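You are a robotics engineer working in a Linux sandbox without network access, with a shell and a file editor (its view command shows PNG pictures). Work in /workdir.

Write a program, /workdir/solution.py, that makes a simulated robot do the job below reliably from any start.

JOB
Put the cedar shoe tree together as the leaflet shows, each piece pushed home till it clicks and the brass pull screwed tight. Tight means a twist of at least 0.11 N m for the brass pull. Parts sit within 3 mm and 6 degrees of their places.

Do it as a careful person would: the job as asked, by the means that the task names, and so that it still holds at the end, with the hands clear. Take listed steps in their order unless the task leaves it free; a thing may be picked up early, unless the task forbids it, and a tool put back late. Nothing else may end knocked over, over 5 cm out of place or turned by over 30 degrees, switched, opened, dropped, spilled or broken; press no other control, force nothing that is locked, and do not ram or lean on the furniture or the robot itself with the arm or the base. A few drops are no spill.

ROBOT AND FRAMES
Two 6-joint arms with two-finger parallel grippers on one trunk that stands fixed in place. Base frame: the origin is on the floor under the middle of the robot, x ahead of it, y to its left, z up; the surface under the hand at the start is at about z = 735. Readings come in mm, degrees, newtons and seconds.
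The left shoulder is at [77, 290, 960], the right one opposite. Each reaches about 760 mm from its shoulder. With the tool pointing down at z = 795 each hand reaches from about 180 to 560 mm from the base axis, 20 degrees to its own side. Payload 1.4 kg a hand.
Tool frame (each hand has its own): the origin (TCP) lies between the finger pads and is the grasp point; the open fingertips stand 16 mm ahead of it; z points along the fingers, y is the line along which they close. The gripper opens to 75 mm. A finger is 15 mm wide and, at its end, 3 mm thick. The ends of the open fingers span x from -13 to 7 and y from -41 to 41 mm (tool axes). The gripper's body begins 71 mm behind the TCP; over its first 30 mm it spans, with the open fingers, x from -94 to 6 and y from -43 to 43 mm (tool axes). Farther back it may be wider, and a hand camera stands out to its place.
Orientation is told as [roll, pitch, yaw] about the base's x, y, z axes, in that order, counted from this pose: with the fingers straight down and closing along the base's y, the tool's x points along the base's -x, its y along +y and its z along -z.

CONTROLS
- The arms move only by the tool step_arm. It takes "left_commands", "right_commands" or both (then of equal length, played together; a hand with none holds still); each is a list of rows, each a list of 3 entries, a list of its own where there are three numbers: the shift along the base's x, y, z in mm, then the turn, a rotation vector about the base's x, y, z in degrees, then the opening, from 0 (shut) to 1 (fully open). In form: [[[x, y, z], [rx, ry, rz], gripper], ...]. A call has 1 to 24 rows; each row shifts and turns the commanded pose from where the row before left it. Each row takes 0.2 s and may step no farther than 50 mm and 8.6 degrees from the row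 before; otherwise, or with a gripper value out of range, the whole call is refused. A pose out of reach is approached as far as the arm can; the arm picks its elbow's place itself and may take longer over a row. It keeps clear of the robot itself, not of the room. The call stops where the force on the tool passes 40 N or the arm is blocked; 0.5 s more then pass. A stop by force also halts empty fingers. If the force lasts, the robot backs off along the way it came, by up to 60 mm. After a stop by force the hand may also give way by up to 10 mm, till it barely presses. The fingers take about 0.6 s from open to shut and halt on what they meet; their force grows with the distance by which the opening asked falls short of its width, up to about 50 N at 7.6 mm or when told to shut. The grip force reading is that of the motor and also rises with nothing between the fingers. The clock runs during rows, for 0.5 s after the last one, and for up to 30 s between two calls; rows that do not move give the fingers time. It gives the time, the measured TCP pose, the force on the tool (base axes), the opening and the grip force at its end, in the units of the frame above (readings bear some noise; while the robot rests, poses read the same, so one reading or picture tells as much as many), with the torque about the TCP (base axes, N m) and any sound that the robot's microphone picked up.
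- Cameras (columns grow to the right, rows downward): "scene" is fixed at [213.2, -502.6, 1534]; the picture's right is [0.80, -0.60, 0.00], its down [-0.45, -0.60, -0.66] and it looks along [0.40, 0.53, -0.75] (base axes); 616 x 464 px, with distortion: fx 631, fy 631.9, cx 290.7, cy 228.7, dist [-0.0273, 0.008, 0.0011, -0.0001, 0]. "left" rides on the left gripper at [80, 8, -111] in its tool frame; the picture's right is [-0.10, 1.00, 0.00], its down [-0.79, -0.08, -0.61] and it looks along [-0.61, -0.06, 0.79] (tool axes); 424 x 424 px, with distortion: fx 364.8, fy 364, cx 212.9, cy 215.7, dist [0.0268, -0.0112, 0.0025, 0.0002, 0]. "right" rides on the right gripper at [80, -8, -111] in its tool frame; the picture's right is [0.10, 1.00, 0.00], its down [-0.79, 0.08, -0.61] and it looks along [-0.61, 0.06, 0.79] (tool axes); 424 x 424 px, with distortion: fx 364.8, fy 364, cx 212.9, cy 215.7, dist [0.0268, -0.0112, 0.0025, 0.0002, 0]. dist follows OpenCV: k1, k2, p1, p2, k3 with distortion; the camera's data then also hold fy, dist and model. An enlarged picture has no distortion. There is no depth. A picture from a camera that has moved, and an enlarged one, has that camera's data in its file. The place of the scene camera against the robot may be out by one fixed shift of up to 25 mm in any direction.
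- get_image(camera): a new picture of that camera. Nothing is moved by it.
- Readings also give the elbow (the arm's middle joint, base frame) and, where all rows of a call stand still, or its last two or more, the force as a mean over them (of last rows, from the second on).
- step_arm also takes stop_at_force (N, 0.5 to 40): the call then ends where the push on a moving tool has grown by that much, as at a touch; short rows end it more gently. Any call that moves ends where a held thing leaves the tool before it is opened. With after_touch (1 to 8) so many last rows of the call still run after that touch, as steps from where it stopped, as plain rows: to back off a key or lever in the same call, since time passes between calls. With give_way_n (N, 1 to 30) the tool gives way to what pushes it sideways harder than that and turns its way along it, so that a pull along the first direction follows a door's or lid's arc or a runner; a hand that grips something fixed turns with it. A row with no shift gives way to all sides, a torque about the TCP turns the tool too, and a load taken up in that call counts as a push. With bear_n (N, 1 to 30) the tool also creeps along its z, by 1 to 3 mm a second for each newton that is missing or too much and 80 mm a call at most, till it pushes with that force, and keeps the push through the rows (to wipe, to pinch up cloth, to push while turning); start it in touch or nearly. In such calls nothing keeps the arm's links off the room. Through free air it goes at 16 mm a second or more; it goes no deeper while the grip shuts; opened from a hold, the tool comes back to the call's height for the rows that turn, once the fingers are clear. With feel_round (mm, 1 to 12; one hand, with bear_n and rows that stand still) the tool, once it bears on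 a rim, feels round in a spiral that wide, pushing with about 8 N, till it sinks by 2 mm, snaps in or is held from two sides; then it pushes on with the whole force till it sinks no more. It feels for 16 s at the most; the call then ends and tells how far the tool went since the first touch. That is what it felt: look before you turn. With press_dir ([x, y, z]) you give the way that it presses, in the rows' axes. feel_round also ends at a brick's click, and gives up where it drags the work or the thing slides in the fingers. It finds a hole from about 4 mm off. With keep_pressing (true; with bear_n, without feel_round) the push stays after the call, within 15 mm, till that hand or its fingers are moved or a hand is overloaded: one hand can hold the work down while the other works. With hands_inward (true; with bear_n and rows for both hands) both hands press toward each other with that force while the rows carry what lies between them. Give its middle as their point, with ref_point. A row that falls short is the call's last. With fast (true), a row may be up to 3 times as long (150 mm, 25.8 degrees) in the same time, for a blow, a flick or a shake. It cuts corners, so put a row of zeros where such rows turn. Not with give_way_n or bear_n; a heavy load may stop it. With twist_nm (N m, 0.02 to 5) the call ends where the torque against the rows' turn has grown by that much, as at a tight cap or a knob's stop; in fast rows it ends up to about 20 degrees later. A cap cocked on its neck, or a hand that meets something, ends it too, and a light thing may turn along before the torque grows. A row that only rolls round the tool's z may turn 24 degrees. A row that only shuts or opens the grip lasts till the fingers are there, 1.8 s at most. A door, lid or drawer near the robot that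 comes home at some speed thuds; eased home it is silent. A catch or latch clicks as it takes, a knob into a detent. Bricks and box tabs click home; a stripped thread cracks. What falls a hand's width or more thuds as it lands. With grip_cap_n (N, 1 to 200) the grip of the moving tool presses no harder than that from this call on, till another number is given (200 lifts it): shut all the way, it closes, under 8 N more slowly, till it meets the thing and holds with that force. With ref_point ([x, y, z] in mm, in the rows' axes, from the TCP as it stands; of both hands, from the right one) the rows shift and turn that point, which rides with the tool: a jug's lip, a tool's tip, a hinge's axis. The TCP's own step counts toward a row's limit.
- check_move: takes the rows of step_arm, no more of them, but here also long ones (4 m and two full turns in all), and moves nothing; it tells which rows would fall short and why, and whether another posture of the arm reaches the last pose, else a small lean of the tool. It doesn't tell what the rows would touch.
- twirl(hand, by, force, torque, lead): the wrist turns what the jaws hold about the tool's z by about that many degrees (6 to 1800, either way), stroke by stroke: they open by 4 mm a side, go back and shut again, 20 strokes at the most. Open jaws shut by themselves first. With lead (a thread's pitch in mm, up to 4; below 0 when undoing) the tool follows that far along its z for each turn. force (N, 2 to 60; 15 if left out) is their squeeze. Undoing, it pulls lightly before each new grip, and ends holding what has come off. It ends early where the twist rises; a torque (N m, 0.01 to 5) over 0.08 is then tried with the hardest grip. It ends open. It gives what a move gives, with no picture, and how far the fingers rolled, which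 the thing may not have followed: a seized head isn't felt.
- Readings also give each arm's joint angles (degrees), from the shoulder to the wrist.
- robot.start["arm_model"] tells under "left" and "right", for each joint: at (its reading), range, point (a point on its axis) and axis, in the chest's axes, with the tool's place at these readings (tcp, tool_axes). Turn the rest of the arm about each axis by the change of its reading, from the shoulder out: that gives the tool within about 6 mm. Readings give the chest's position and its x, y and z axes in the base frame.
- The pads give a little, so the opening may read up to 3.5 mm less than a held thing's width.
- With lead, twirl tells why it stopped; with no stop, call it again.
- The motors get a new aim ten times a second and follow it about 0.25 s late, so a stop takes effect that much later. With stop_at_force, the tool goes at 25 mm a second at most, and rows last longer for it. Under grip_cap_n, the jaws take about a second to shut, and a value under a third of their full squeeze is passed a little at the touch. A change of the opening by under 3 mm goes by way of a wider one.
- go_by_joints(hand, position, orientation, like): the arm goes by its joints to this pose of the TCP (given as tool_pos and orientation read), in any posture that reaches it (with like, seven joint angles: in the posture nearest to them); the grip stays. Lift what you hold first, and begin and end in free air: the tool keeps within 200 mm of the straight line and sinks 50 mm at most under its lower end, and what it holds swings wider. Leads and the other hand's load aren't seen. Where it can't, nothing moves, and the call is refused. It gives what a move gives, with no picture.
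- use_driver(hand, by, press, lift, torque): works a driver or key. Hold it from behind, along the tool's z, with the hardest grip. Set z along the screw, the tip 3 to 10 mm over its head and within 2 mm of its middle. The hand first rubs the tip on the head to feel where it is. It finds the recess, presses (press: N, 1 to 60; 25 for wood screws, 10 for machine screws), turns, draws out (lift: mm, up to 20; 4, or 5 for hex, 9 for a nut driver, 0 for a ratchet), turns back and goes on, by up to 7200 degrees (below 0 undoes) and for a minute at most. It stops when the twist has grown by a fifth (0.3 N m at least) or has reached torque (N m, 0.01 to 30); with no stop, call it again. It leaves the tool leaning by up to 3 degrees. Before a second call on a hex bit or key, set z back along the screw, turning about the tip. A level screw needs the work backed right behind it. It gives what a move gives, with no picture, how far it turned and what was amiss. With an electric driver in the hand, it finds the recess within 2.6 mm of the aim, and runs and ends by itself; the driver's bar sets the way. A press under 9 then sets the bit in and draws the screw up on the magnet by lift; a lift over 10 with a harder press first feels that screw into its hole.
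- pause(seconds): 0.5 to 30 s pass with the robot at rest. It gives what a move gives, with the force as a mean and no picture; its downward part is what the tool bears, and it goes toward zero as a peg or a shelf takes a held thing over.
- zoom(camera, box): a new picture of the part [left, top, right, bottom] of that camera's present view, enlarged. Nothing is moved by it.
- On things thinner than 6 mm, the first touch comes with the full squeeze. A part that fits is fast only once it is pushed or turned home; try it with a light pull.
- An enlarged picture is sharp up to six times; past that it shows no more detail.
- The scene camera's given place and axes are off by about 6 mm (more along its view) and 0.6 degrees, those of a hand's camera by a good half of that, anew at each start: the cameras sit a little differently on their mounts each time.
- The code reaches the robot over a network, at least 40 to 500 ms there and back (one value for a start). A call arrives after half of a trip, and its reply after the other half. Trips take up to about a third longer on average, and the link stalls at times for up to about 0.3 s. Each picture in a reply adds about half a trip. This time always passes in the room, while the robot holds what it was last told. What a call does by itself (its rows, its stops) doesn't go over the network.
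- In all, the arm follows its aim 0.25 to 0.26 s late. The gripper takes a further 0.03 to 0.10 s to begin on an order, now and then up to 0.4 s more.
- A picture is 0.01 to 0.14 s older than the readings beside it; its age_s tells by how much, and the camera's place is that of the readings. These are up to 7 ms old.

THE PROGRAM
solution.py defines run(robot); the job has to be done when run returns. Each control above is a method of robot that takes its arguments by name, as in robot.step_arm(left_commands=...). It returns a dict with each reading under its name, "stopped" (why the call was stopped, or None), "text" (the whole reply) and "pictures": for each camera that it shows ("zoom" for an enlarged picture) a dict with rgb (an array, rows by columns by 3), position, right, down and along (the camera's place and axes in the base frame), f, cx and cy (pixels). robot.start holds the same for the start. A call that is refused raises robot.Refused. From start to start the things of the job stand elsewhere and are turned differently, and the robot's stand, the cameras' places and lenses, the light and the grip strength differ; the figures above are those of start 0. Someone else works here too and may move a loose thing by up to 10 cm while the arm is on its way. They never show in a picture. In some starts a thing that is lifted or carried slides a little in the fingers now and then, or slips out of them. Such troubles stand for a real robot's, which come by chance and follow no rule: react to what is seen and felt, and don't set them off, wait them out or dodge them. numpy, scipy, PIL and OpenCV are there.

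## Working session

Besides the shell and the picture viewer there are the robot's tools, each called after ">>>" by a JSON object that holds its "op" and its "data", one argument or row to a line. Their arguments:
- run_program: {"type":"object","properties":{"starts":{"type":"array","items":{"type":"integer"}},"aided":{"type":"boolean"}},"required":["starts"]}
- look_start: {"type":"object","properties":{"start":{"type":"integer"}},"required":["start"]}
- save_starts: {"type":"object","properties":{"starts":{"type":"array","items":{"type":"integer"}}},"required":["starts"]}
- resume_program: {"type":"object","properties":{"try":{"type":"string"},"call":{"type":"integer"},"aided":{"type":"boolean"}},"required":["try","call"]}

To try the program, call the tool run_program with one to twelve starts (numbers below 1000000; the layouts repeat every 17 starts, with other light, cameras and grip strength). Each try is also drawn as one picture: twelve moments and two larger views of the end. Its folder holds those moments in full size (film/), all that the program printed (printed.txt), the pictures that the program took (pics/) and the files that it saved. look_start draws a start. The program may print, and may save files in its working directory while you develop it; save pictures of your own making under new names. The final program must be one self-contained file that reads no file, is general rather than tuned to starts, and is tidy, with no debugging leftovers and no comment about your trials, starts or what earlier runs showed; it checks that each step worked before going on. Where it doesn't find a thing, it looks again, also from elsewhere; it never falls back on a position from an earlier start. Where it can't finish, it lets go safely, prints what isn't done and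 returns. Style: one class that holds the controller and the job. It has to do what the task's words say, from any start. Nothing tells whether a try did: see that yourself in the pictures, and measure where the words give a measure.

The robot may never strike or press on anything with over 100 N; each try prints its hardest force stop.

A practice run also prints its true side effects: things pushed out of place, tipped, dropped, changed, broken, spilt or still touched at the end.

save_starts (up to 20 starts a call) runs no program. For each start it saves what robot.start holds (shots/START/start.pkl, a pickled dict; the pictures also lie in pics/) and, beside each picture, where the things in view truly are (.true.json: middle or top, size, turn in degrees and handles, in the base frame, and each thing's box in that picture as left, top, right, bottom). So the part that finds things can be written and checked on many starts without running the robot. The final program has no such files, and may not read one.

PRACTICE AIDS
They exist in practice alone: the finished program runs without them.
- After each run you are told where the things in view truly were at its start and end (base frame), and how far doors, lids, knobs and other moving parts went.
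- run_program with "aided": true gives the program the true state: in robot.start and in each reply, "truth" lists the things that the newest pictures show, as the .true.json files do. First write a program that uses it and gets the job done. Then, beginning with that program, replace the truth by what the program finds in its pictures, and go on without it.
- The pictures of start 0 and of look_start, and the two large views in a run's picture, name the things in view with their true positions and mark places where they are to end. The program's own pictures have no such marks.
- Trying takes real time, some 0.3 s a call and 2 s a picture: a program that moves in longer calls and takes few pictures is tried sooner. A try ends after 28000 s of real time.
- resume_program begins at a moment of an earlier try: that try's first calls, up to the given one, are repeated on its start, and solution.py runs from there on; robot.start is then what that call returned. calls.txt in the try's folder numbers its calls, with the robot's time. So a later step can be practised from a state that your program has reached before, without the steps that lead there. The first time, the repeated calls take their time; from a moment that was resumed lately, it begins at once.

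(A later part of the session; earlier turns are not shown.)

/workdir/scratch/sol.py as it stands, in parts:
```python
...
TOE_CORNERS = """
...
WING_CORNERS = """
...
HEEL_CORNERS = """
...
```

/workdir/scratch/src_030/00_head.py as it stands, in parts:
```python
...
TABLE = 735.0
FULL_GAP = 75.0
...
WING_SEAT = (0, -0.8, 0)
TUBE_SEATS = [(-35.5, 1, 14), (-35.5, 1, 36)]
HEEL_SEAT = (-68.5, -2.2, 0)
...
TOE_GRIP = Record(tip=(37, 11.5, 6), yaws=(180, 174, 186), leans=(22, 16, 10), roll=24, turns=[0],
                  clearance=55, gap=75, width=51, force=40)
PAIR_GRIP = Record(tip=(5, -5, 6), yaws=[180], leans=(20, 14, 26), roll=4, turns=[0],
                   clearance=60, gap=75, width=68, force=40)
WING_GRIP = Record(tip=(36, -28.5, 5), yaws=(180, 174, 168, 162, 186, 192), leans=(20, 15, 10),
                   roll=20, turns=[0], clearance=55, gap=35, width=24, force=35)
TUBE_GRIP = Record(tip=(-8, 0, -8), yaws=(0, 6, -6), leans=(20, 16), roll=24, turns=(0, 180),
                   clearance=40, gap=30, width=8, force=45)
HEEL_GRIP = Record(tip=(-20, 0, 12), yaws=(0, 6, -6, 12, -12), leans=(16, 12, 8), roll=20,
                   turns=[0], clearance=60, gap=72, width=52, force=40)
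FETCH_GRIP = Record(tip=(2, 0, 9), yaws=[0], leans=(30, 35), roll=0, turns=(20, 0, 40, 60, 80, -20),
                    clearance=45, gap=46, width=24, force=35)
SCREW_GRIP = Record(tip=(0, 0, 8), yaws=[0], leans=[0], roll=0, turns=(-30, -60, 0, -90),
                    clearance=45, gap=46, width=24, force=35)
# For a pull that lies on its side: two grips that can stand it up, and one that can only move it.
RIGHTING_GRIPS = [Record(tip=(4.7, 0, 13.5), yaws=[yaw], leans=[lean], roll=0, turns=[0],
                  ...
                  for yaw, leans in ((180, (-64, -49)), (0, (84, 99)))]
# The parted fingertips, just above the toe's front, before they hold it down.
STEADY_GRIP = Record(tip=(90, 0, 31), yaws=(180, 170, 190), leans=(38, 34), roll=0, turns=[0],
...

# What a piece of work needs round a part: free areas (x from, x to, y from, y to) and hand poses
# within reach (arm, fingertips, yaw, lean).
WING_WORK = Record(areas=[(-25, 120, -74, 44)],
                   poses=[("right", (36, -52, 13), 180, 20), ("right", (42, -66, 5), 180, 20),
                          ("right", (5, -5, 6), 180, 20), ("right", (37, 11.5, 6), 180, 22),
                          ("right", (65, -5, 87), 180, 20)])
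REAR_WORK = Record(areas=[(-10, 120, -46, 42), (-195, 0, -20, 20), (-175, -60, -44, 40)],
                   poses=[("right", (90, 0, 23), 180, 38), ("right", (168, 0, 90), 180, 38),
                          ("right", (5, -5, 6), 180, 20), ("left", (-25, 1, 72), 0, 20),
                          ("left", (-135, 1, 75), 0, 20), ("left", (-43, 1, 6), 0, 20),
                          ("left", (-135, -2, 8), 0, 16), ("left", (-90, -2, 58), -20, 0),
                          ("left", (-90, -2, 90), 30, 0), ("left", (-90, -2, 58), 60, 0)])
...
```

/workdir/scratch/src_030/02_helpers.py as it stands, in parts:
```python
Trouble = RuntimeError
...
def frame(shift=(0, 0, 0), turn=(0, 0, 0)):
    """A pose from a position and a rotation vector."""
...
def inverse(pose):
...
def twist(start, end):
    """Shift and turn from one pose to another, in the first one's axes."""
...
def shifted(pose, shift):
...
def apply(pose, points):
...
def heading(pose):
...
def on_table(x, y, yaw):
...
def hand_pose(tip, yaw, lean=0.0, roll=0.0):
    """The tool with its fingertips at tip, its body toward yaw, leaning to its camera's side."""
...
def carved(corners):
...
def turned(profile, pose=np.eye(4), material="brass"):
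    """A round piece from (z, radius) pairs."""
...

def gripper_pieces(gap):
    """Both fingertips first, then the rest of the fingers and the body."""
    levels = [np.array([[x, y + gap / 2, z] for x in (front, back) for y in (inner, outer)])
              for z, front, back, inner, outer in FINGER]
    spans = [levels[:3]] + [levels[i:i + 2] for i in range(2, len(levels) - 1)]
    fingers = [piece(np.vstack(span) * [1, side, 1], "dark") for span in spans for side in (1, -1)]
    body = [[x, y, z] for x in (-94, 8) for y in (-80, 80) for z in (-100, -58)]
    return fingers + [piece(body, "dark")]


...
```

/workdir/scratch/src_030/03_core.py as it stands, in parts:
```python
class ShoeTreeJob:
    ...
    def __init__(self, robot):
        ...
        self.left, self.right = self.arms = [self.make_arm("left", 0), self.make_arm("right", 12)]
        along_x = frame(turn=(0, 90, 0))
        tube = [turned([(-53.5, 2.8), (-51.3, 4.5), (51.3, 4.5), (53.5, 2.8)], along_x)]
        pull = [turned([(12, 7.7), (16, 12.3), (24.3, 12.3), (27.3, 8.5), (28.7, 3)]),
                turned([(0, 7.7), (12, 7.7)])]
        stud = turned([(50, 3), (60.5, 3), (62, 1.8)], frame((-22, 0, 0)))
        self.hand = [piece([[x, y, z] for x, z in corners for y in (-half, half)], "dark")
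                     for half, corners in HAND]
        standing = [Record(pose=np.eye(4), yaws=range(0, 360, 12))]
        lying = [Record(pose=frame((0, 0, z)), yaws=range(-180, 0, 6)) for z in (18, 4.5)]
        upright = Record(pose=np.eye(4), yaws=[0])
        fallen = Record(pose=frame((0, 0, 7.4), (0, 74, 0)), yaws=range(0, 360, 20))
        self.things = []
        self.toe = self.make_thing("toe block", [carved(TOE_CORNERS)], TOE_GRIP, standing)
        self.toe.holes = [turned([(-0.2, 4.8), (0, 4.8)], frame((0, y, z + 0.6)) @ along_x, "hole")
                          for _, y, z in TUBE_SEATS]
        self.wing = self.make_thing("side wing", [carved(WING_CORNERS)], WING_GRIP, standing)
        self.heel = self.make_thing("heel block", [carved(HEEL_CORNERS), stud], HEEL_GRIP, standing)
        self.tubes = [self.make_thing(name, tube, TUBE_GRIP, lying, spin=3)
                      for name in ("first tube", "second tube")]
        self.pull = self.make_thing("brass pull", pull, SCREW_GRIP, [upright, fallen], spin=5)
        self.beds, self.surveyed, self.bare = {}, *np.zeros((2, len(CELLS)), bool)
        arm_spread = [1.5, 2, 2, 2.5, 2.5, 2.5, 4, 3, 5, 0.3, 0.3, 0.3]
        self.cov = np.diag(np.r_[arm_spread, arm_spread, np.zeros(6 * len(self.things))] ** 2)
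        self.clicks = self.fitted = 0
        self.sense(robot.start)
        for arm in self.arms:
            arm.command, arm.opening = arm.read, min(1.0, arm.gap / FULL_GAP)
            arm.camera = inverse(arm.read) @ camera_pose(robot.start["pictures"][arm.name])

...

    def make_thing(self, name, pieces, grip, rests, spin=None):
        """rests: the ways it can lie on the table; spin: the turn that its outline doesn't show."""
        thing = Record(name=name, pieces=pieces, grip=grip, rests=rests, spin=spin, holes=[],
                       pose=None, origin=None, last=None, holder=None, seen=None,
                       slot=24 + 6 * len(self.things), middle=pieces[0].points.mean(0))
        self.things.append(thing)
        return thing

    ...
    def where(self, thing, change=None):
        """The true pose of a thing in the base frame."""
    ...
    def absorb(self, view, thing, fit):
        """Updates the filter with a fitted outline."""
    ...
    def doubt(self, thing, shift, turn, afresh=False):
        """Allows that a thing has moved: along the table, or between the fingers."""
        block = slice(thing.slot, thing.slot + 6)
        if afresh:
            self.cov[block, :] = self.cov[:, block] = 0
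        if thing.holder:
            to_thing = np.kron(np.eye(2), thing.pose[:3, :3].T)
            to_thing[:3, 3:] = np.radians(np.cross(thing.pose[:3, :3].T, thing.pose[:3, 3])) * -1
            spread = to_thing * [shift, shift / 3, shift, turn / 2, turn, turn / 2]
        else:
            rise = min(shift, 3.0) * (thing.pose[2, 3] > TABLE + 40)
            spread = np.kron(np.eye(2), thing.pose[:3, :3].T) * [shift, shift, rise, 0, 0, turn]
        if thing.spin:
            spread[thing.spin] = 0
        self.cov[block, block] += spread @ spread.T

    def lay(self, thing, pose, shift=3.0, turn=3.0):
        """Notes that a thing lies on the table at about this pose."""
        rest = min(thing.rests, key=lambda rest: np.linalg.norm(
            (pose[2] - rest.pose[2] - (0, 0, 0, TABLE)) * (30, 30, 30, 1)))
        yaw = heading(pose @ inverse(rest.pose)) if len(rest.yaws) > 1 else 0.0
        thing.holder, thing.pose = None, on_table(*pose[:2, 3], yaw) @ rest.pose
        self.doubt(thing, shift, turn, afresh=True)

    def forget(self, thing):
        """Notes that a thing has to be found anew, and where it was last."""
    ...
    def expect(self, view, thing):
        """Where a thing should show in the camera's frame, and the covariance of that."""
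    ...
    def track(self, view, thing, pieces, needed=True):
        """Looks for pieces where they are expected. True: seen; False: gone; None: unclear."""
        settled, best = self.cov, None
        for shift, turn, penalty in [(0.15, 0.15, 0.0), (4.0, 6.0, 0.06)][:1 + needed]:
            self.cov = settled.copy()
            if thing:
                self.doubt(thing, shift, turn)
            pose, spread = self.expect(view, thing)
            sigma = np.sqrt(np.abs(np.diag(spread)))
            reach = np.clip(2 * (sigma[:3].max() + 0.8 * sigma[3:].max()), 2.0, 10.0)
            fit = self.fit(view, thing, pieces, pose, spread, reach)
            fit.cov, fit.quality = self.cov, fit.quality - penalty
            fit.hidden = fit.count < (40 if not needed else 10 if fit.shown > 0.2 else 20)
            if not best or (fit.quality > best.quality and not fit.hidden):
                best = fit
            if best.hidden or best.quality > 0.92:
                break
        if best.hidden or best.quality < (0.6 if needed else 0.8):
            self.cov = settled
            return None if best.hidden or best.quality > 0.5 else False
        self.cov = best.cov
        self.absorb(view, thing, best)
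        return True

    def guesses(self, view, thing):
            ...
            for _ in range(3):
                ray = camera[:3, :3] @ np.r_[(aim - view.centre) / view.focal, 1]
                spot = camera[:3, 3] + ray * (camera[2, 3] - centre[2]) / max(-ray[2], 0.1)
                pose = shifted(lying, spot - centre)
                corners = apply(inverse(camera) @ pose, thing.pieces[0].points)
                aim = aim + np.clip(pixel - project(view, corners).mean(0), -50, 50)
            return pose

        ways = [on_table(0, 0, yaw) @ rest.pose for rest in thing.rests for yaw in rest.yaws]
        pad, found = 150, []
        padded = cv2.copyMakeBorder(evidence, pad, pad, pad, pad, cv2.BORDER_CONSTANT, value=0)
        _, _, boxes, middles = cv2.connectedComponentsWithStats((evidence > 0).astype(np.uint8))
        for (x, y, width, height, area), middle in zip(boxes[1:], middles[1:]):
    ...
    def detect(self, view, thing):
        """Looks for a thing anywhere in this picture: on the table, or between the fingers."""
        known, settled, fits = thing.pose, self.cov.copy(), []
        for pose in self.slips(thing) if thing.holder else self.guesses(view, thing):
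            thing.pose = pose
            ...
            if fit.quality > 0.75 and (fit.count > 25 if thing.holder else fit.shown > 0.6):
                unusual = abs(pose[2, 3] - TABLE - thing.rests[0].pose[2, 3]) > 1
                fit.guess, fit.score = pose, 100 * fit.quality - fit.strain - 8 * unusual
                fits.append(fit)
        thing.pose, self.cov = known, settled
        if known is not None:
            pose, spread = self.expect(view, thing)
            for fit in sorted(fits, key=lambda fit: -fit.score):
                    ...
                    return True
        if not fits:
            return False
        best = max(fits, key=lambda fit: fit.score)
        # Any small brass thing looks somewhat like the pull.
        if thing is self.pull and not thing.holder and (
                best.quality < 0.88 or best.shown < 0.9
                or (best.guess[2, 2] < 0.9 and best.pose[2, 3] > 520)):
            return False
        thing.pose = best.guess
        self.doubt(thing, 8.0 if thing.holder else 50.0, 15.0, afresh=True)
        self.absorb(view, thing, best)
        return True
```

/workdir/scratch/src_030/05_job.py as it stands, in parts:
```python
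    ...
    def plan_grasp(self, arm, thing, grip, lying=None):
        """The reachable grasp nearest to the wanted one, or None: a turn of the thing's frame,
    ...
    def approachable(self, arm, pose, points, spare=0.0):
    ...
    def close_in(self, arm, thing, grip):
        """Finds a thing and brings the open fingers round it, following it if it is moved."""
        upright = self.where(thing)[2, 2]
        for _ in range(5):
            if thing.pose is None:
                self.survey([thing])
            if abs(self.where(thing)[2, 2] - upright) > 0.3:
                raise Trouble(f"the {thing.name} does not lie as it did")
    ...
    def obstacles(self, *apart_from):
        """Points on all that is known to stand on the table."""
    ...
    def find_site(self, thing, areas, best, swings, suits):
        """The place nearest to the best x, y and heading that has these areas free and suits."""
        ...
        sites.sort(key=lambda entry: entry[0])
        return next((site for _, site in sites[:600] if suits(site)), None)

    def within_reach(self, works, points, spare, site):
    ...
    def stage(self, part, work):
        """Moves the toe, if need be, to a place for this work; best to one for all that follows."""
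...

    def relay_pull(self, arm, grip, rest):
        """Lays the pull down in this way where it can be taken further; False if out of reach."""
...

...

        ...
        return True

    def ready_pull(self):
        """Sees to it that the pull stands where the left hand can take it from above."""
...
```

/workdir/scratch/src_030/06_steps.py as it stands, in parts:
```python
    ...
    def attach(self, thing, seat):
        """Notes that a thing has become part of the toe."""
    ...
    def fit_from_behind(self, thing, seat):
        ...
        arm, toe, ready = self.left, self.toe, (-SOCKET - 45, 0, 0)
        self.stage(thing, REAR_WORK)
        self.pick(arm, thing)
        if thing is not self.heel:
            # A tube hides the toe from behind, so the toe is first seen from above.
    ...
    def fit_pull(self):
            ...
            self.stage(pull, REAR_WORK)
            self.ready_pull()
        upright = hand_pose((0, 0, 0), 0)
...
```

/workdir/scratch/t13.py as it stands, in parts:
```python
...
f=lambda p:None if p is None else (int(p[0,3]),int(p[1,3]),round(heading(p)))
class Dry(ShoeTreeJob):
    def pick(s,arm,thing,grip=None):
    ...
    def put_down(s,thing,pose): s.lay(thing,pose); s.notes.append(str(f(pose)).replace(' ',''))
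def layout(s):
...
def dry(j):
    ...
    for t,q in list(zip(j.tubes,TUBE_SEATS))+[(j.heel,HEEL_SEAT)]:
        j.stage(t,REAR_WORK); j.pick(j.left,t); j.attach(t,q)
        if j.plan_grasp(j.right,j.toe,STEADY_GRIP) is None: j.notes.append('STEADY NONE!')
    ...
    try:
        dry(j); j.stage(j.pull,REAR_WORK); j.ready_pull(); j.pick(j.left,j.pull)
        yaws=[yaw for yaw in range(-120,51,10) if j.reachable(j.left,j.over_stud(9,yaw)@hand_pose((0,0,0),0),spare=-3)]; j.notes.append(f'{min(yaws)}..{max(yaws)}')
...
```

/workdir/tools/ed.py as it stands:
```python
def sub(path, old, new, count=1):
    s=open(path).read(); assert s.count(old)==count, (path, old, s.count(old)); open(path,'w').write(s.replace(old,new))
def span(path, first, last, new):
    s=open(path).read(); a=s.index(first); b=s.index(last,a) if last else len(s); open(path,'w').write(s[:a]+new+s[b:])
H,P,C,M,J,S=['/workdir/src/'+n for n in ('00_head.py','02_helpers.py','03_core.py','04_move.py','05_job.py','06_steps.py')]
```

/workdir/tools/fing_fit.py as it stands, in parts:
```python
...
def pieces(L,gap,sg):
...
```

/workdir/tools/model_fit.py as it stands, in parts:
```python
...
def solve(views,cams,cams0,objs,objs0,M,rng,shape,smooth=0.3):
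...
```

View /workdir/scratch/a.png

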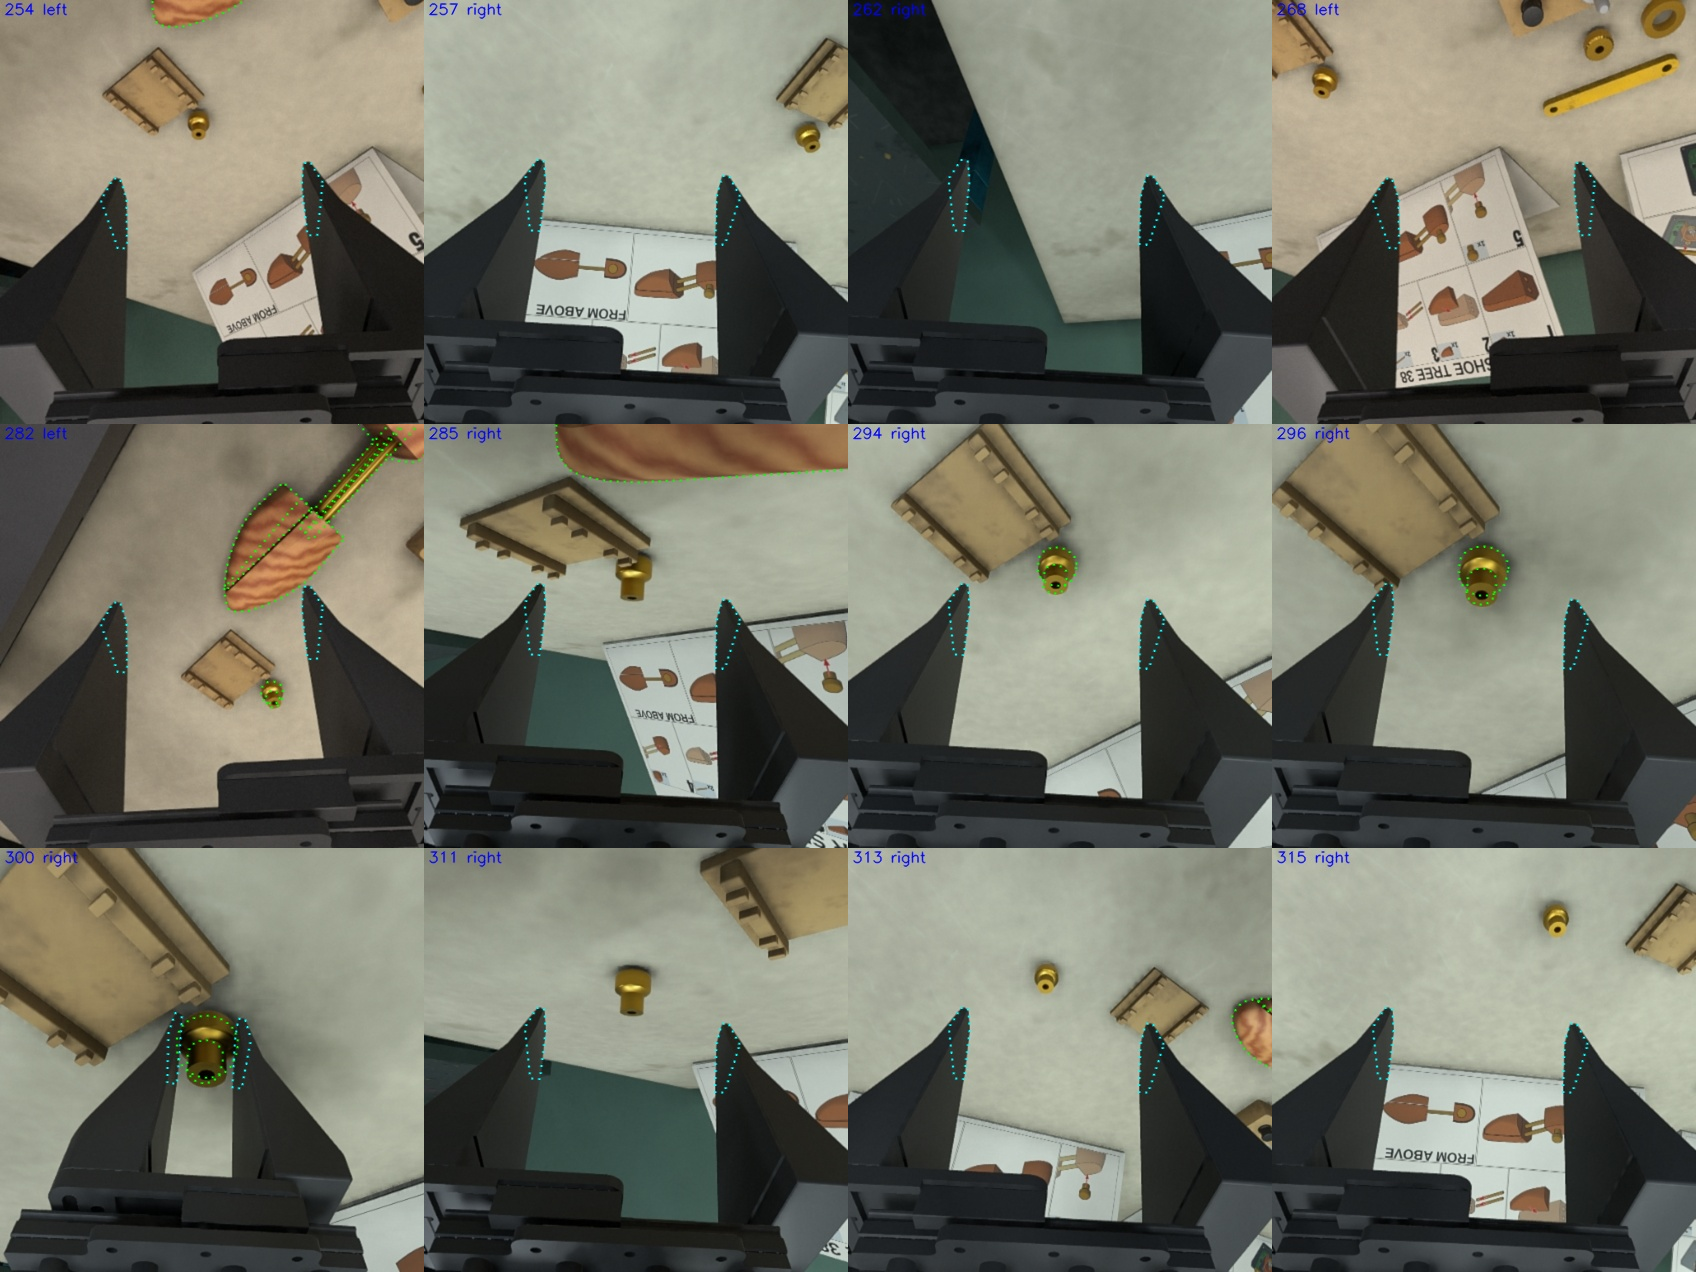

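```bash
cd /workdir; cat > scratch/e2.py <<'E'
import sys; sys.path.insert(0,'tools')
from ed import *
span(H,'FETCH_GRIP = ','SCREW_GRIP','')
span(H,'# For a pull that lies on its side','# The parted fingertips','')
sub(H,'''
# What a piece of work needs''','''# The hand's yaws and leans for laying a part elsewhere, and for tipping a toppled one up.
SHIFTING = [(0, (30, 35, 20, 10)), (180, (30, 20, 10))]
TIPPING = [(180, [42]), (0, [-32])]
TIPPED_BY = 74

# What a piece of work needs''')
sub(P,'''def gripper_pieces(gap):''','''def resting(pieces, yaws, side=0, tilt=0, height=0.0):
    """A way to lie: tilted toward one side, so high over the table; and its distinct yaws."""
    pose = frame(turn=tilt * frame(turn=(0, 0, side))[:3, 1])
    lowest = min(apply(pose, part.points)[:, 2].min() for part in pieces)
    return Record(pose=shifted(pose, (0, 0, height - lowest)), yaws=yaws, side=side, tilt=tilt)


def rest_of(thing, pose):
    """The thing's way to lie that is nearest to this pose."""
    return min(thing.rests, key=lambda rest: np.linalg.norm(
        (pose[2] - rest.pose[2] - (0, 0, 0, TABLE)) * (30, 30, 30, 1)))


def settled(thing, pose):
    """Where a thing comes to lie that is let go at this pose."""
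    rest = rest_of(thing, pose)
    yaw = heading(pose @ inverse(rest.pose)) if len(rest.yaws) > 1 else 0.0
    return on_table(*pose[:2, 3], yaw) @ rest.pose


def toppled(thing):
    return thing is not None and not thing.holder and thing.pose[2, 2] < 0.9


def relay_grip(thing, rest, yaw, leans):
    """A grip round the middle of a thing that lies this way; the leans count from the vertical."""
    points, lowest = thing.pieces[0].points, 1 + 6.5 * abs(np.sin(np.radians(leans[0])))
    yaw, leans = rest.side + yaw, np.add(leans, rest.tilt * np.cos(np.radians(yaw)))
    pose = hand_pose((points.min(0) + points.max(0)) / 2, yaw, leans[0])
    tip, width = apply(pose, (3, 0, 27)), np.ptp(points @ pose[:3, 1])
    tip += rest.pose[2, :3] * max(0.0, lowest - apply(rest.pose, tip)[2])
    turns = (20, 0, 40, 60, 80, -20, -40, -60, -80) if len(rest.yaws) == 1 else [0]
    return Record(tip=tip, yaws=[yaw], leans=leans, roll=0, turns=turns, clearance=width / 2 + 33,
                  gap=min(width + 22, FULL_GAP), width=width, force=35)


def gripper_pieces(gap):''')
span(C,'        standing = [Record(','        self.beds, self.surveyed','''        self.things, all_round = [], range(0, 360, 12)
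        self.toe = self.make_thing("toe block", [carved(TOE_CORNERS)], TOE_GRIP, [[all_round]])
        self.toe.holes = [turned([(-0.2, 4.8), (0, 4.8)], frame((0, y, z + 0.6)) @ along_x, "hole")
                          for _, y, z in TUBE_SEATS]
        self.wing = self.make_thing("side wing", [carved(WING_CORNERS)], WING_GRIP, [[all_round]])
        rests = [[all_round]] + [[all_round, side, 90] for side in (0, 90, -90)]
        self.heel = self.make_thing("heel block", [carved(HEEL_CORNERS), stud], HEEL_GRIP, rests)
        rests = [[range(-180, 0, 6), 0, 0, height] for height in (13.5, 0.0)]
        self.tubes = [self.make_thing(name, tube, TUBE_GRIP, rests, spin=3)
                      for name in ("first tube", "second tube")]
        rests = [[[0]], [range(0, 360, 20), 0, 74], [[0], 0, 180]]
        self.pull = self.make_thing("brass pull", pull, SCREW_GRIP, rests, spin=5)
''')
span(C,'    def make_thing(','        self.things.append(thing)','''    def make_thing(self, name, pieces, grip, rests, spin=None):
        """rests: the ways it can lie, the usual one first; spin: the turn that doesn't show."""
        thing = Record(name=name, pieces=pieces, grip=grip, spin=spin, holes=[], pose=None,
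                       origin=None, last=None, holder=None, seen=None,
                       rests=[resting(pieces, *rest) for rest in rests],
                       slot=24 + 6 * len(self.things), middle=pieces[0].points.mean(0))
''')
sub(C,'''            rise = min(shift, 3.0) * (thing.pose[2, 3] > TABLE + 40)
            spread = np.kron(np.eye(2), thing.pose[:3, :3].T) * [shift, shift, rise, 0, 0, turn]
''','''            rise = min(shift, 3.0) * (thing.pose[2, 3] > TABLE + 40 or toppled(thing))
            rock = min(turn, 7.0) * toppled(thing)
            spread = np.kron(np.eye(2), thing.pose[:3, :3].T)
            spread *= [shift, shift, rise, rock, rock, turn]
''')
span(C,'        rest = min(thing.rests, key','        self.doubt(thing, shift, turn, afresh=True)','''        thing.holder, thing.pose = None, settled(thing, pose)
''')
sub(C,'''        if best.hidden or best.quality < (0.6 if needed else 0.8):''','''        if best.hidden or best.quality < (0.88 if toppled(thing) else 0.6 if needed else 0.8):''')
sub(C,'''        ways = [on_table(0, 0, yaw) @ rest.pose for rest in thing.rests for yaw in rest.yaws]
''','''        ways = [on_table(0, 0, yaw) @ rest.pose for rest in thing.rests for yaw in rest.yaws
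                if not rest.tilt or thing.last is not None]
''')
sub(C,'''                unusual = abs(pose[2, 3] - TABLE - thing.rests[0].pose[2, 3]) > 1
''','''                unusual = not thing.holder and rest_of(thing, pose) is not thing.rests[0]
''')
span(C,'''        if known is not None:
            pose, spread = self.expect(view, thing)''','        # Any small brass','''        if not fits:
            return False
        fits.sort(key=lambda fit: -fit.score)
        best = fits[0]
        if known is not None:
            pose, spread = self.expect(view, thing)
            for fit in [fit for fit in fits if fit.quality > best.quality - 0.1]:
                gap = twist(pose, fit.pose)
                blend = np.eye(6) + (spread + np.eye(6)) @ fit.weight
                alike = thing.holder or abs(fit.guess[2, 3] - known[2, 3]) < 5
                if alike and gap @ fit.weight @ np.linalg.solve(blend, gap) < 25:
                    self.absorb(view, thing, fit)
                    return True
''')
sub(C,'''        settled, best = self.cov, None''','''        before, best = self.cov, None''')
sub(C,'''            self.cov = settled.copy()''','''            self.cov = before.copy()''')
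sub(C,'''            self.cov = settled
''','''            self.cov = before
''')
sub(C,'''        known, settled, fits = ''','''        known, before, fits = ''')
sub(C,'''known, settled
''','''known, before
''')
sub(J,'''        upright = self.where(thing)[2, 2]
''','''        vertical = self.where(thing)[2, :3]
''')
sub(J,'''            if abs(self.where(thing)[2, 2] - upright) > 0.3:''','''            if self.where(thing)[2, :3] @ vertical < 0.85:''')
span(J,'    def relay_pull(',None,'''    def relay(self, arm, thing, grip, tilt):
        """Lays a thing down at this tilt where it can be taken further; False if out of reach."""
        grasp, points = self.plan_grasp(arm, thing, grip), self.obstacles(thing)
        if not grasp:
            return False
        rest = rest_of(thing, thing.pose)
        laid = resting(thing.pieces, rest.yaws, rest.side, tilt).pose
        after = rest_of(thing, on_table(0, 0, 0) @ laid)
        taker = arm if after.tilt else self.left
        grips = [relay_grip(thing, after, *way) for way in TIPPING] if after.tilt else [thing.grip]
        grasps = [frame(turn=(0, 0, turn)) @ hand_pose(grip.tip, grip.yaws[0], grip.leans[0])
                  for grip in grips for turn in grip.turns]

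        def suits(site):
            lying = settled(thing, site @ laid)
            return (self.approachable(arm, site @ laid @ grasp.square, points, 2.0)
                    and any(self.approachable(taker, lying @ pose, points, 3.0) for pose in grasps))

        corners = apply(laid, thing.pieces[0].points)
        area = np.c_[corners.min(0) - 28, corners.max(0) + 28][:2].ravel()
        best = 400, 20, heading(thing.pose @ grasp.turn @ inverse(rest.pose))
        site = self.find_site(thing, [area], best, range(-90, 91, 30), suits)
        if site is None:
            return False
        self.pick(arm, thing, grip)
        self.put_down(thing, site @ laid)
        return True

    def ready(self, thing):
        """Sees to it that a thing stands where the left hand can take it."""
        for _ in range(6):
            rest = rest_of(thing, thing.pose)
            if not rest.tilt and self.plan_grasp(self.left, thing, thing.grip):
                return
            ways = [(way, rest.tilt - TIPPED_BY) for way in TIPPING if rest.tilt]
            ways += [(way, rest.tilt) for way in SHIFTING]
            if not any(self.relay(arm, thing, relay_grip(thing, rest, *way), tilt)
                       for way, tilt in ways for arm in self.arms[::-1]):
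                break
        self.forget(thing)
        raise Trouble(f"the {thing.name} cannot be stood up within reach")
''')
sub(S,'self.ready_pull()','self.ready(pull)')
sub(S,'''        self.stage(thing, REAR_WORK)
        self.pick(arm, thing)''','''        self.stage(thing, REAR_WORK)
        self.ready(thing)
        self.pick(arm, thing)''')
sub('scratch/t13.py','j.ready_pull()','j.ready(j.pull)')
sub('scratch/t13.py','j.stage(t,REAR_WORK); j.pick','j.stage(t,REAR_WORK); j.ready(t); j.pick')
E
python scratch/e2.py; python scratch/t13.py
```

```text
0 r:toe (296,-80,-90) r:side l:first l:second l:heel[-8,0,2] r:brass (384,160,40) l:brass -120..50 0.8
1 r:toe (328,180,-90) r:side l:first l:second l:heel r:brass (432,100,-10) l:brass -120..50 1.1
2 r:toe (328,-80,-90) r:side l:first[-4,0,1] l:second l:heel r:brass (416,20,20) l:brass -120..50 0.9
3 r:toe[4,0,-1] (304,-100,-90) r:side l:first l:second l:heel r:brass (416,-20,40) l:brass -120..50 0.7
4 r:toe (328,-80,-90) r:side l:first[-8,0,3] l:second l:heel r:brass (400,80,20) l:brass -120..50 0.9
5 r:toe (304,180,-90) r:side l:first l:second l:heel r:brass (408,120,-10) l:brass -120..50 1.8
6 r:toe (320,-140,-98) r:side[4,0,11] l:first[-2,0,-6] l:second[-2,0,-6] l:heel r:brass (416,0,20) l:brass -120..50 1.6
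7 r:toe[7,0,-3] (312,-100,-90) r:side[3,0,12] l:first l:second l:heel[-1,0,-6] r:brass (400,120,20) l:brass -120..50 0.9
8 r:toe[4,0,-1] (328,-80,-90) r:side[4,0,11] l:first[-19,0,7] l:second[-11,0,4] l:heel[-8,0,2] r:brass (432,0,20) l:brass -120..50 1.6
9 r:toe (304,40,-90) r:side l:first l:second l:heel r:brass (400,180,90) l:brass -120..50 2.9
10 r:toe (328,160,-90) r:side l:first l:second l:heel r:brass (432,20,20) l:brass -120..50 0.7
11 r:toe[7,0,-3] (328,-80,-90) r:side l:first[-4,0,1] l:second l:heel r:brass (400,80,20) l:brass -120..50 0.8
12 r:toe (312,-80,-90) r:side l:first l:second l:heel r:brass (392,80,40) l:brass -120..50 0.7
13 r:toe (328,-80,-90) r:side[1,0,6] l:first[-8,0,3] l:second l:heel r:brass (408,60,20) l:brass -120..50 0.9
14 r:toe (296,-80,-90) r:side l:first l:second l:heel r:brass (400,140,20) l:brass -120..50 0.7
15 r:toe (328,180,-90) r:side l:first l:second l:heel[-11,1,-9] r:brass (448,60,20) l:brass -120..50 1.1
16 r:toe (320,160,-90) r:side l:first l:second l:heel r:brass (440,100,20) l:brass -120..50 0.8
```

```bash
cd /workdir; python - <<'E'
import sys; sys.path.insert(0,'tools')
from ed import *
span(J,"        taker = arm if after.tilt","        corners = apply(laid",'''        taker, spare, ways = self.left, 0.0, [thing.grip]
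        if after.tilt:
            taker, spare, ways = arm, 5.0, [relay_grip(thing, after, *way) for way in TIPPING]
        takes = [frame(turn=(0, 0, turn)) @ hand_pose(way.tip, way.yaws[0], way.leans[0])
                 for way in ways for turn in way.turns]

        def suits(site):
            lying = settled(thing, site @ laid)
            return self.approachable(arm, site @ laid @ grasp.square, points, 2.0) and any(
                self.approachable(taker, lying @ take, points, spare) for take in takes)

''')
E
cat > scratch/t61.py <<'E'
import sys; sys.path.insert(0,'scratch')
from t13 import *
rng=np.random.default_rng(int(sys.argv[1])); fails=0
for k in range(int(sys.argv[2])):
    s=rng.integers(17); j=layout(s)
    j.stage(j.wing,WING_WORK); j.attach(j.wing,WING_SEAT); j.toe.grip=PAIR_GRIP
    kind=rng.integers(7)
    th,ri=[(j.heel,0),(j.heel,1),(j.heel,2),(j.heel,3),(j.pull,1),(j.pull,2),(j.tubes[1],1)][kind]
    for t,q in list(zip(j.tubes,TUBE_SEATS))+[(j.heel,HEEL_SEAT)]:
        if t is th: break
        j.stage(t,REAR_WORK); j.attach(t,q)
    rest=th.rests[ri]
    while True:
        lo,hi=((300,-100),(580,280)) if th is not j.pull else ((280,-400),(600,280))
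        p=on_table(*rng.uniform(lo,hi),rng.choice(list(rest.yaws)))@rest.pose
        if np.linalg.norm(j.obstacles(th)[:,:2]-apply(p,th.middle)[:2],axis=1).min()>(25 if th is j.pull else 55): break
    th.pose=p; j.notes=[]; t0=time.time()
    try: j.ready(th)
    except Trouble as e: j.notes.append('FAIL'); fails+=1
    print(s,th.name,rest.side,rest.tilt,f(p@inverse(rest.pose)),*j.notes,round(time.time()-t0,1),flush=True)
print(fails)
E
timeout 500 python scratch/t61.py 1 70
```

```text
8 heel block -90 90 (531, 55, -132) l:heel (352,120,-42) 0.7
9 heel block 0 0 (392, 199, 36) 0.0
5 heel block 0 0 (574, 265, 24) 0.0
12 heel block 90 90 (377, -38, -168) r:heel (376,80,-108) 0.3
5 second tube 0 0 (556, -84, -54) l:second (400,-180,-54) 0.8
8 second tube 0 0 (317, 143, -102) 0.0
13 brass pull 0 180 (469, -223, 0) r:brass (416,60,-170) r:brass (400,-240,100) r:brass (432,60,-20) 2.8
5 brass pull 0 180 (443, -52, 0) r:brass (400,-160,100) r:brass (400,-140,-80) r:brass (328,-120,-80) 5.7
16 brass pull 0 180 (498, 135, 0) r:brass (400,-180,-140) r:brass (400,-200,120) r:brass (432,100,0) 5.1
14 heel block 0 90 (539, 227, 24) l:heel (344,140,54) l:heel (456,160,-6) 2.3
14 second tube 0 0 (569, -42, -174) 0.4
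8 heel block 90 90 (418, 124, -48) FAIL 4.6
15 heel block 0 0 (488, 249, -24) 0.0
14 heel block -90 90 (317, 213, -72) FAIL 0.0
7 heel block 0 90 (329, 140, 144) l:heel (400,120,114) l:heel (368,160,54) 0.7
13 heel block 90 90 (503, 148, 48) l:heel (360,80,-42) 1.3
7 second tube 0 0 (395, 106, -24) 0.0
3 brass pull 0 180 (357, -225, 0) r:brass (400,-260,110) r:brass (408,-40,-40) 2.9
16 heel block 90 90 (417, 152, 132) r:heel (400,-160,132) r:heel (400,-160,132) r:heel (400,-160,132) r:heel (400,-160,132) r:heel (400,-160,132) r:heel (400,-160,132) FAIL 16.7
9 heel block -90 90 (464, 219, -120) l:heel (400,-100,-180) r:heel (400,-260,-180) r:heel (400,-260,-180) r:heel (400,-260,-180) r:heel (400,-260,-180) r:heel (400,-260,-180) FAIL 18.4
12 brass pull 0 74 (423, -149, 120) r:brass (432,-120,120) r:brass (400,100,120) 1.2
2 heel block 0 0 (387, 119, 108) FAIL 4.5
2 second tube 0 0 (516, 200, -54) 0.0
12 brass pull 0 74 (440, -347, 20) FAIL 3.8
8 heel block -90 90 (519, 12, -48) r:heel (368,40,-138) 1.0
13 brass pull 0 180 (327, 256, 0) r:brass (400,-240,100) r:brass (432,60,-20) 0.8
8 heel block -90 90 (382, 221, 144) r:heel (392,-280,174) r:heel (272,100,-126) 3.1
13 heel block 0 0 (364, 219, 132) l:heel (384,20,-138) 1.1
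9 heel block 90 90 (572, 137, -72) FAIL 3.0
11 brass pull 0 74 (581, -263, 0) r:brass (392,-220,-60) r:brass (408,80,-30) 2.0
16 brass pull 0 74 (401, -140, -120) r:brass (400,-160,-120) r:brass (400,-160,-120) r:brass (400,-160,-120) r:brass (400,-160,-120) r:brass (400,-160,-120) r:brass (400,-160,-120) FAIL 22.7
8 heel block 0 0 (438, 269, 0) 0.0
13 heel block 0 90 (384, 279, 132) l:heel (288,80,-138) 1.9
4 heel block 0 90 (469, 206, -60) FAIL 3.7
12 brass pull 0 74 (396, 117, 140) l:brass (400,80,140) l:brass (400,-40,-130) 0.8
0 heel block 0 0 (408, 200, -168) FAIL 2.4
9 brass pull 0 74 (555, 98, 20) FAIL 2.9
10 heel block 0 90 (519, -4, 96) l:heel (472,40,36) 1.0
9 heel block 0 0 (569, 105, -168) FAIL 2.9
13 heel block 0 0 (352, 156, 156) l:heel (400,100,66) 0.9
9 brass pull 0 74 (584, -295, 40) r:brass (392,-80,-50) r:brass (392,-80,-50) r:brass (392,-80,-50) r:brass (392,-80,-50) r:brass (392,-80,-50) r:brass (392,-80,-50) FAIL 22.4
11 heel block -90 90 (340, 172, -12) l:heel (400,80,-12) 2.2
4 heel block -90 90 (353, 104, 108) l:heel (352,60,138) l:heel (400,100,48) 6.9
7 second tube 0 0 (567, 202, -12) 0.0
5 brass pull 0 74 (550, 238, -60) FAIL 4.0
0 heel block 0 0 (507, 147, 12) 0.0
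10 heel block -90 90 (531, -76, 96) r:heel (392,-160,36) r:heel (448,80,66) 3.1
1 heel block -90 90 (510, 28, -24) r:heel (400,-140,6) 0.3
16 heel block 0 0 (559, 136, -12) 0.0
1 heel block 0 90 (476, 134, 36) r:heel (400,-220,96) r:heel (400,-220,96) r:heel (400,-220,96) r:heel (400,-220,96) r:heel (400,-220,96) r:heel (400,-220,96) FAIL 25.1
0 brass pull 0 74 (531, 222, -80) FAIL 3.3
0 brass pull 0 74 (501, -288, -80) r:brass (400,-260,-80) r:brass (400,-260,-80) r:brass (400,-260,-80) r:brass (400,-260,-80) r:brass (400,-260,-80) r:brass (400,-260,-80) FAIL 14.6
0 heel block -90 90 (570, 145, 12) l:heel (368,180,-18) l:heel (384,180,42) 3.6
16 second tube 0 0 (397, 186, -108) 0.0
1 brass pull 0 74 (458, -60, 120) l:brass (440,100,60) 0.9
7 brass pull 0 180 (589, -88, 0) r:brass (400,120,160) r:brass (416,-180,90) r:brass (432,120,0) 4.8
9 second tube 0 0 (411, 259, -138) 0.0
7 brass pull 0 74 (467, -355, 60) r:brass (400,-280,90) r:brass (400,120,90) 2.4
0 second tube 0 0 (338, 273, -144) 0.1
1 heel block 0 0 (525, 1, -156) r:heel (456,60,-126) 1.1
2 heel block 0 90 (530, 183, -60) l:heel (288,180,-90) l:heel (312,80,-90) 2.9
2 brass pull 0 180 (546, -279, 0) r:brass (400,-240,160) r:brass (368,-260,120) r:brass (424,20,30) 4.0
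13 heel block 0 90 (438, 98, 108) l:heel (360,120,48) 1.1
8 heel block -90 90 (359, 195, -168) l:heel (400,-20,-168) l:heel (400,-20,-168) l:heel (400,-20,-168) l:heel (400,-20,-168) l:heel (400,-20,-168) l:heel (400,-20,-168) FAIL 32.5
15 heel block 0 90 (555, 95, -108) r:heel (376,-180,-78) 1.0
5 heel block 0 90 (474, 89, 60) r:heel (400,-240,90) r:heel (400,-240,90) r:heel (400,-240,90) r:heel (400,-240,90) r:heel (400,-240,90) r:heel (400,-240,90) FAIL 24.6
0 heel block -90 90 (314, 214, -72) FAIL 0.0
5 brass pull 0 180 (575, 51, 0) r:brass (400,-140,-140) r:brass (400,-160,100) r:brass (400,-140,-80) r:brass (328,-120,-80) 6.5
7 heel block 0 90 (406, 156, -144) l:heel (376,120,-84) 0.3
15 heel block 0 90 (398, 106, 12) r:heel (400,-180,102) r:heel (448,120,72) 7.3
20
```

```bash
cd /workdir; python - <<'E'
import sys; sys.path.insert(0,'tools')
from ed import *
sub(J,'''        return next((site for _, site in sites[:600] if suits(site)), None)
''','''        return next((site for cost, site in sites if cost < sites[0][0] + 70 and suits(site)), None)
''')
span(J,'    def relay(','    def ready(','''    def relay(self, arm, thing, grip, tilt):
        """Lays a thing down at this tilt where it can be taken further; False if out of reach."""
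        grasp, points = self.plan_grasp(arm, thing, grip), self.obstacles(thing)
        if not grasp:
            return False
        rest = rest_of(thing, thing.pose)
        laid = resting(thing.pieces, rest.yaws, rest.side, tilt).pose
        after = rest_of(thing, on_table(0, 0, 0) @ laid)
        corners = apply(laid, thing.pieces[0].points)
        area = np.c_[corners.min(0) - 28, corners.max(0) + 28][:2].ravel()
        best = 400, 20, heading(thing.pose @ grasp.turn @ inverse(rest.pose))

        def suits(taker, spare, ways, site):
            lying = settled(thing, site @ laid)
            takes = (frame(turn=(0, 0, turn)) @ hand_pose(way.tip, way.yaws[0], way.leans[0])
                     for way in ways for turn in way.turns)
            return self.approachable(arm, site @ laid @ grasp.square, points, 2.0) and any(
                self.approachable(taker, lying @ take, points, spare) for take in takes)

        sequels = [(self.left, 0.0, [thing.grip])]
        if after.tilt:
            sequels = [(arm, 5.0, [relay_grip(thing, after, *way) for way in TIPPING])]
        if after is not rest:
            sequels.append((arm, 5.0, [relay_grip(thing, after, *way) for way in SHIFTING]))
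        for sequel in sequels:
            site = self.find_site(thing, [area], best, range(-120, 121, 30), partial(suits, *sequel))
            if site is not None:
                self.pick(arm, thing, grip)
                self.put_down(thing, site @ laid)
                return True
        return False

''')
E
timeout 560 python scratch/t61.py 1 70 > scratch/o1.txt & timeout 560 python scratch/t13.py; wait; cat scratch/o1.txt | cut -c1-170
```

```text
0 r:toe (296,-80,-90) r:side l:first l:second l:heel[-8,0,2] r:brass (400,160,70) l:brass -120..50 0.8
1 r:toe (328,180,-90) r:side l:first l:second l:heel r:brass (432,100,-10) l:brass -120..50 0.9
2 r:toe (328,-80,-90) r:side l:first[-4,0,1] l:second l:heel r:brass (416,20,20) l:brass -120..50 0.8
3 r:toe[4,0,-1] (304,-100,-90) r:side l:first l:second l:heel r:brass (400,-60,40) l:brass -120..50 0.7
4 r:toe (328,-80,-90) r:side l:first[-8,0,3] l:second l:heel r:brass (400,80,20) l:brass -120..50 0.8
5 r:toe (304,180,-90) r:side l:first l:second l:heel r:brass (408,120,-10) l:brass -120..50 1.5
6 r:toe (320,-140,-98) r:side[4,0,11] l:first[-2,0,-6] l:second[-2,0,-6] l:heel r:brass (416,0,20) l:brass -120..50 1.4
7 r:toe[7,0,-3] (312,-100,-90) r:side[3,0,12] l:first l:second l:heel[-1,0,-6] r:brass (400,120,20) l:brass -120..50 0.8
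8 r:toe[4,0,-1] (328,-80,-90) r:side[4,0,11] l:first[-19,0,7] l:second[-11,0,4] l:heel[-8,0,2] r:brass (432,0,20) l:brass -120..50 1.4
9 r:toe (304,40,-90) r:side l:first l:second l:heel r:brass (400,-60,60) l:brass -120..50 0.7
10 r:toe (328,160,-90) r:side l:first l:second l:heel r:brass (432,20,20) l:brass -120..50 0.7
11 r:toe[7,0,-3] (328,-80,-90) r:side l:first[-4,0,1] l:second l:heel r:brass (400,80,20) l:brass -120..50 0.8
12 r:toe (312,-80,-90) r:side l:first l:second l:heel r:brass (392,80,40) l:brass -120..50 0.7
13 r:toe (328,-80,-90) r:side[1,0,6] l:first[-8,0,3] l:second l:heel r:brass (408,60,20) l:brass -120..50 0.9
14 r:toe (296,-80,-90) r:side l:first l:second l:heel r:brass (400,140,20) l:brass -120..50 0.7
15 r:toe (328,180,-90) r:side l:first l:second l:heel[-11,1,-9] r:brass (448,60,20) l:brass -120..50 1.0
16 r:toe (320,160,-90) r:side l:first l:second l:heel r:brass (424,100,-10) l:brass -120..50 0.8
8 heel block -90 90 (531, 55, -132) l:heel (352,120,-42) 0.6
9 heel block 0 0 (392, 199, 36) 0.0
5 heel block 0 0 (574, 265, 24) 0.0
12 heel block 90 90 (377, -38, -168) r:heel (376,80,-108) 0.3
5 second tube 0 0 (556, -84, -54) l:second (400,-180,-54) 0.8
8 second tube 0 0 (317, 143, -102) 0.0
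13 brass pull 0 180 (469, -223, 0) r:brass (408,60,160) r:brass (392,-40,-50) r:brass (432,60,-20) 7.4
5 brass pull 0 180 (443, -52, 0) r:brass (400,-160,100) r:brass (472,100,-20) 4.2
16 brass pull 0 180 (498, 135, 0) l:brass (472,120,-130) r:brass (400,-280,80) r:brass (424,100,80) 8.7
14 heel block 0 90 (539, 227, 24) l:heel (344,140,54) l:heel (360,120,-66) 2.1
14 second tube 0 0 (569, -42, -174) 0.4
8 heel block 90 90 (418, 124, -48) r:heel (400,-240,-168) r:heel (408,0,-108) 2.4
15 heel block 0 0 (488, 249, -24) 0.0
14 heel block -90 90 (317, 213, -72) FAIL 0.0
7 heel block 0 90 (329, 140, 144) l:heel (400,120,114) l:heel (368,160,54) 0.7
13 heel block 90 90 (503, 148, 48) l:heel (360,80,-42) 1.2
7 second tube 0 0 (395, 106, -24) 0.0
3 brass pull 0 180 (357, -225, 0) l:brass (280,160,-100) l:brass (424,-20,20) 3.6
16 heel block 90 90 (417, 152, 132) r:heel (432,60,-108) 3.0
9 heel block -90 90 (464, 219, -120) l:heel (448,-80,-30) 3.5
12 brass pull 0 74 (423, -149, 120) r:brass (432,-120,120) r:brass (400,100,120) 1.4
2 heel block 0 0 (387, 119, 108) r:heel (400,80,48) 3.5
2 second tube 0 0 (516, 200, -54) 0.0
12 brass pull 0 74 (440, -347, 20) r:brass (400,-200,-70) r:brass (416,-20,-40) 4.0
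8 heel block -90 90 (519, 12, -48) r:heel (368,40,-138) 0.9
13 brass pull 0 180 (327, 256, 0) r:brass (400,-240,100) r:brass (432,60,-20) 0.9
8 heel block -90 90 (382, 221, 144) r:heel (392,-280,174) r:heel (440,40,54) 2.7
13 heel block 0 0 (364, 219, 132) l:heel (384,20,-138) 0.9
9 heel block 90 90 (572, 137, -72) FAIL 5.9
11 brass pull 0 74 (581, -263, 0) r:brass (392,-220,-60) r:brass (408,80,-30) 1.9
16 brass pull 0 74 (401, -140, -120) r:brass (432,100,120) 3.8
8 heel block 0 0 (438, 269, 0) 0.0
13 heel block 0 90 (384, 279, 132) l:heel (408,20,-108) 0.7
4 heel block 0 90 (469, 206, -60) l:heel (400,100,60) l:heel (400,60,-60) 2.1
12 brass pull 0 74 (396, 117, 140) l:brass (400,80,140) l:brass (400,-40,-130) 0.8
0 heel block 0 0 (408, 200, -168) l:heel (352,180,72) 3.9
9 brass pull 0 74 (555, 98, 20) l:brass (344,180,50) l:brass (432,180,50) 10.4
10 heel block 0 90 (519, -4, 96) l:heel (472,40,36) 0.8
9 heel block 0 0 (569, 105, -168) l:heel (472,140,-108) 3.8
13 heel block 0 0 (352, 156, 156) l:heel (400,100,66) 0.7
9 brass pull 0 74 (584, -295, 40) r:brass (392,-80,-50) r:brass (400,-60,70) 1.9
11 heel block -90 90 (340, 172, -12) r:heel (328,80,-132) 1.6
4 heel block -90 90 (353, 104, 108) r:heel (400,-240,18) r:heel (456,0,48) 5.5
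7 second tube 0 0 (567, 202, -12) 0.0
5 brass pull 0 74 (550, 238, -60) l:brass (416,100,60) l:brass (456,100,30) 3.1
0 heel block 0 0 (507, 147, 12) 0.0
10 heel block -90 90 (531, -76, 96) r:heel (392,-160,36) r:heel (448,80,66) 2.4
1 heel block -90 90 (510, 28, -24) r:heel (400,-140,6) 0.3
16 heel block 0 0 (559, 136, -12) 0.0
1 heel block 0 90 (476, 134, 36) r:heel (400,-220,96) l:heel (440,120,66) 5.7
0 brass pull 0 74 (531, 222, -80) FAIL 7.4
0 brass pull 0 74 (501, -288, -80) r:brass (400,-260,-80) r:brass (384,160,40) 2.1
0 heel block -90 90 (570, 145, 12) l:heel (368,180,-18) r:heel (256,100,-138) 3.5
16 second tube 0 0 (397, 186, -108) 0.0
1 brass pull 0 74 (458, -60, 120) l:brass (440,100,60) 0.6
7 brass pull 0 180 (589, -88, 0) r:brass (400,120,160) r:brass (416,-180,90) r:brass (272,120,150) 5.9
9 second tube 0 0 (411, 259, -138) 0.0
7 brass pull 0 74 (467, -355, 60) r:brass (400,-280,90) r:brass (400,120,90) 2.2
0 second tube 0 0 (338, 273, -144) 0.1
1 heel block 0 0 (525, 1, -156) r:heel (456,60,-126) 0.9
2 heel block 0 90 (530, 183, -60) l:heel (288,180,-90) r:heel (408,40,-30) 3.1
2 brass pull 0 180 (546, -279, 0) r:brass (400,-240,160) r:brass (368,-260,120) r:brass (424,20,30) 4.0
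13 heel block 0 90 (438, 98, 108) l:heel (384,40,-132) 0.7
8 heel block -90 90 (359, 195, -168) l:heel (344,100,-48) 0.7
15 heel block 0 90 (555, 95, -108) r:heel (376,-180,-78) 0.8
5 heel block 0 90 (474, 89, 60) r:heel (400,-240,90) l:heel (264,-80,-150) 5.0
0 heel block -90 90 (314, 214, -72) FAIL 0.0
5 brass pull 0 180 (575, 51, 0) r:brass (400,-140,-140) r:brass (400,-160,100) r:brass (472,100,-20) 4.5
7 heel block 0 90 (406, 156, -144) l:heel (376,120,-84) 0.3
15 heel block 0 90 (398, 106, 12) r:heel (400,-180,102) l:heel (472,80,42) 5.0
4
```

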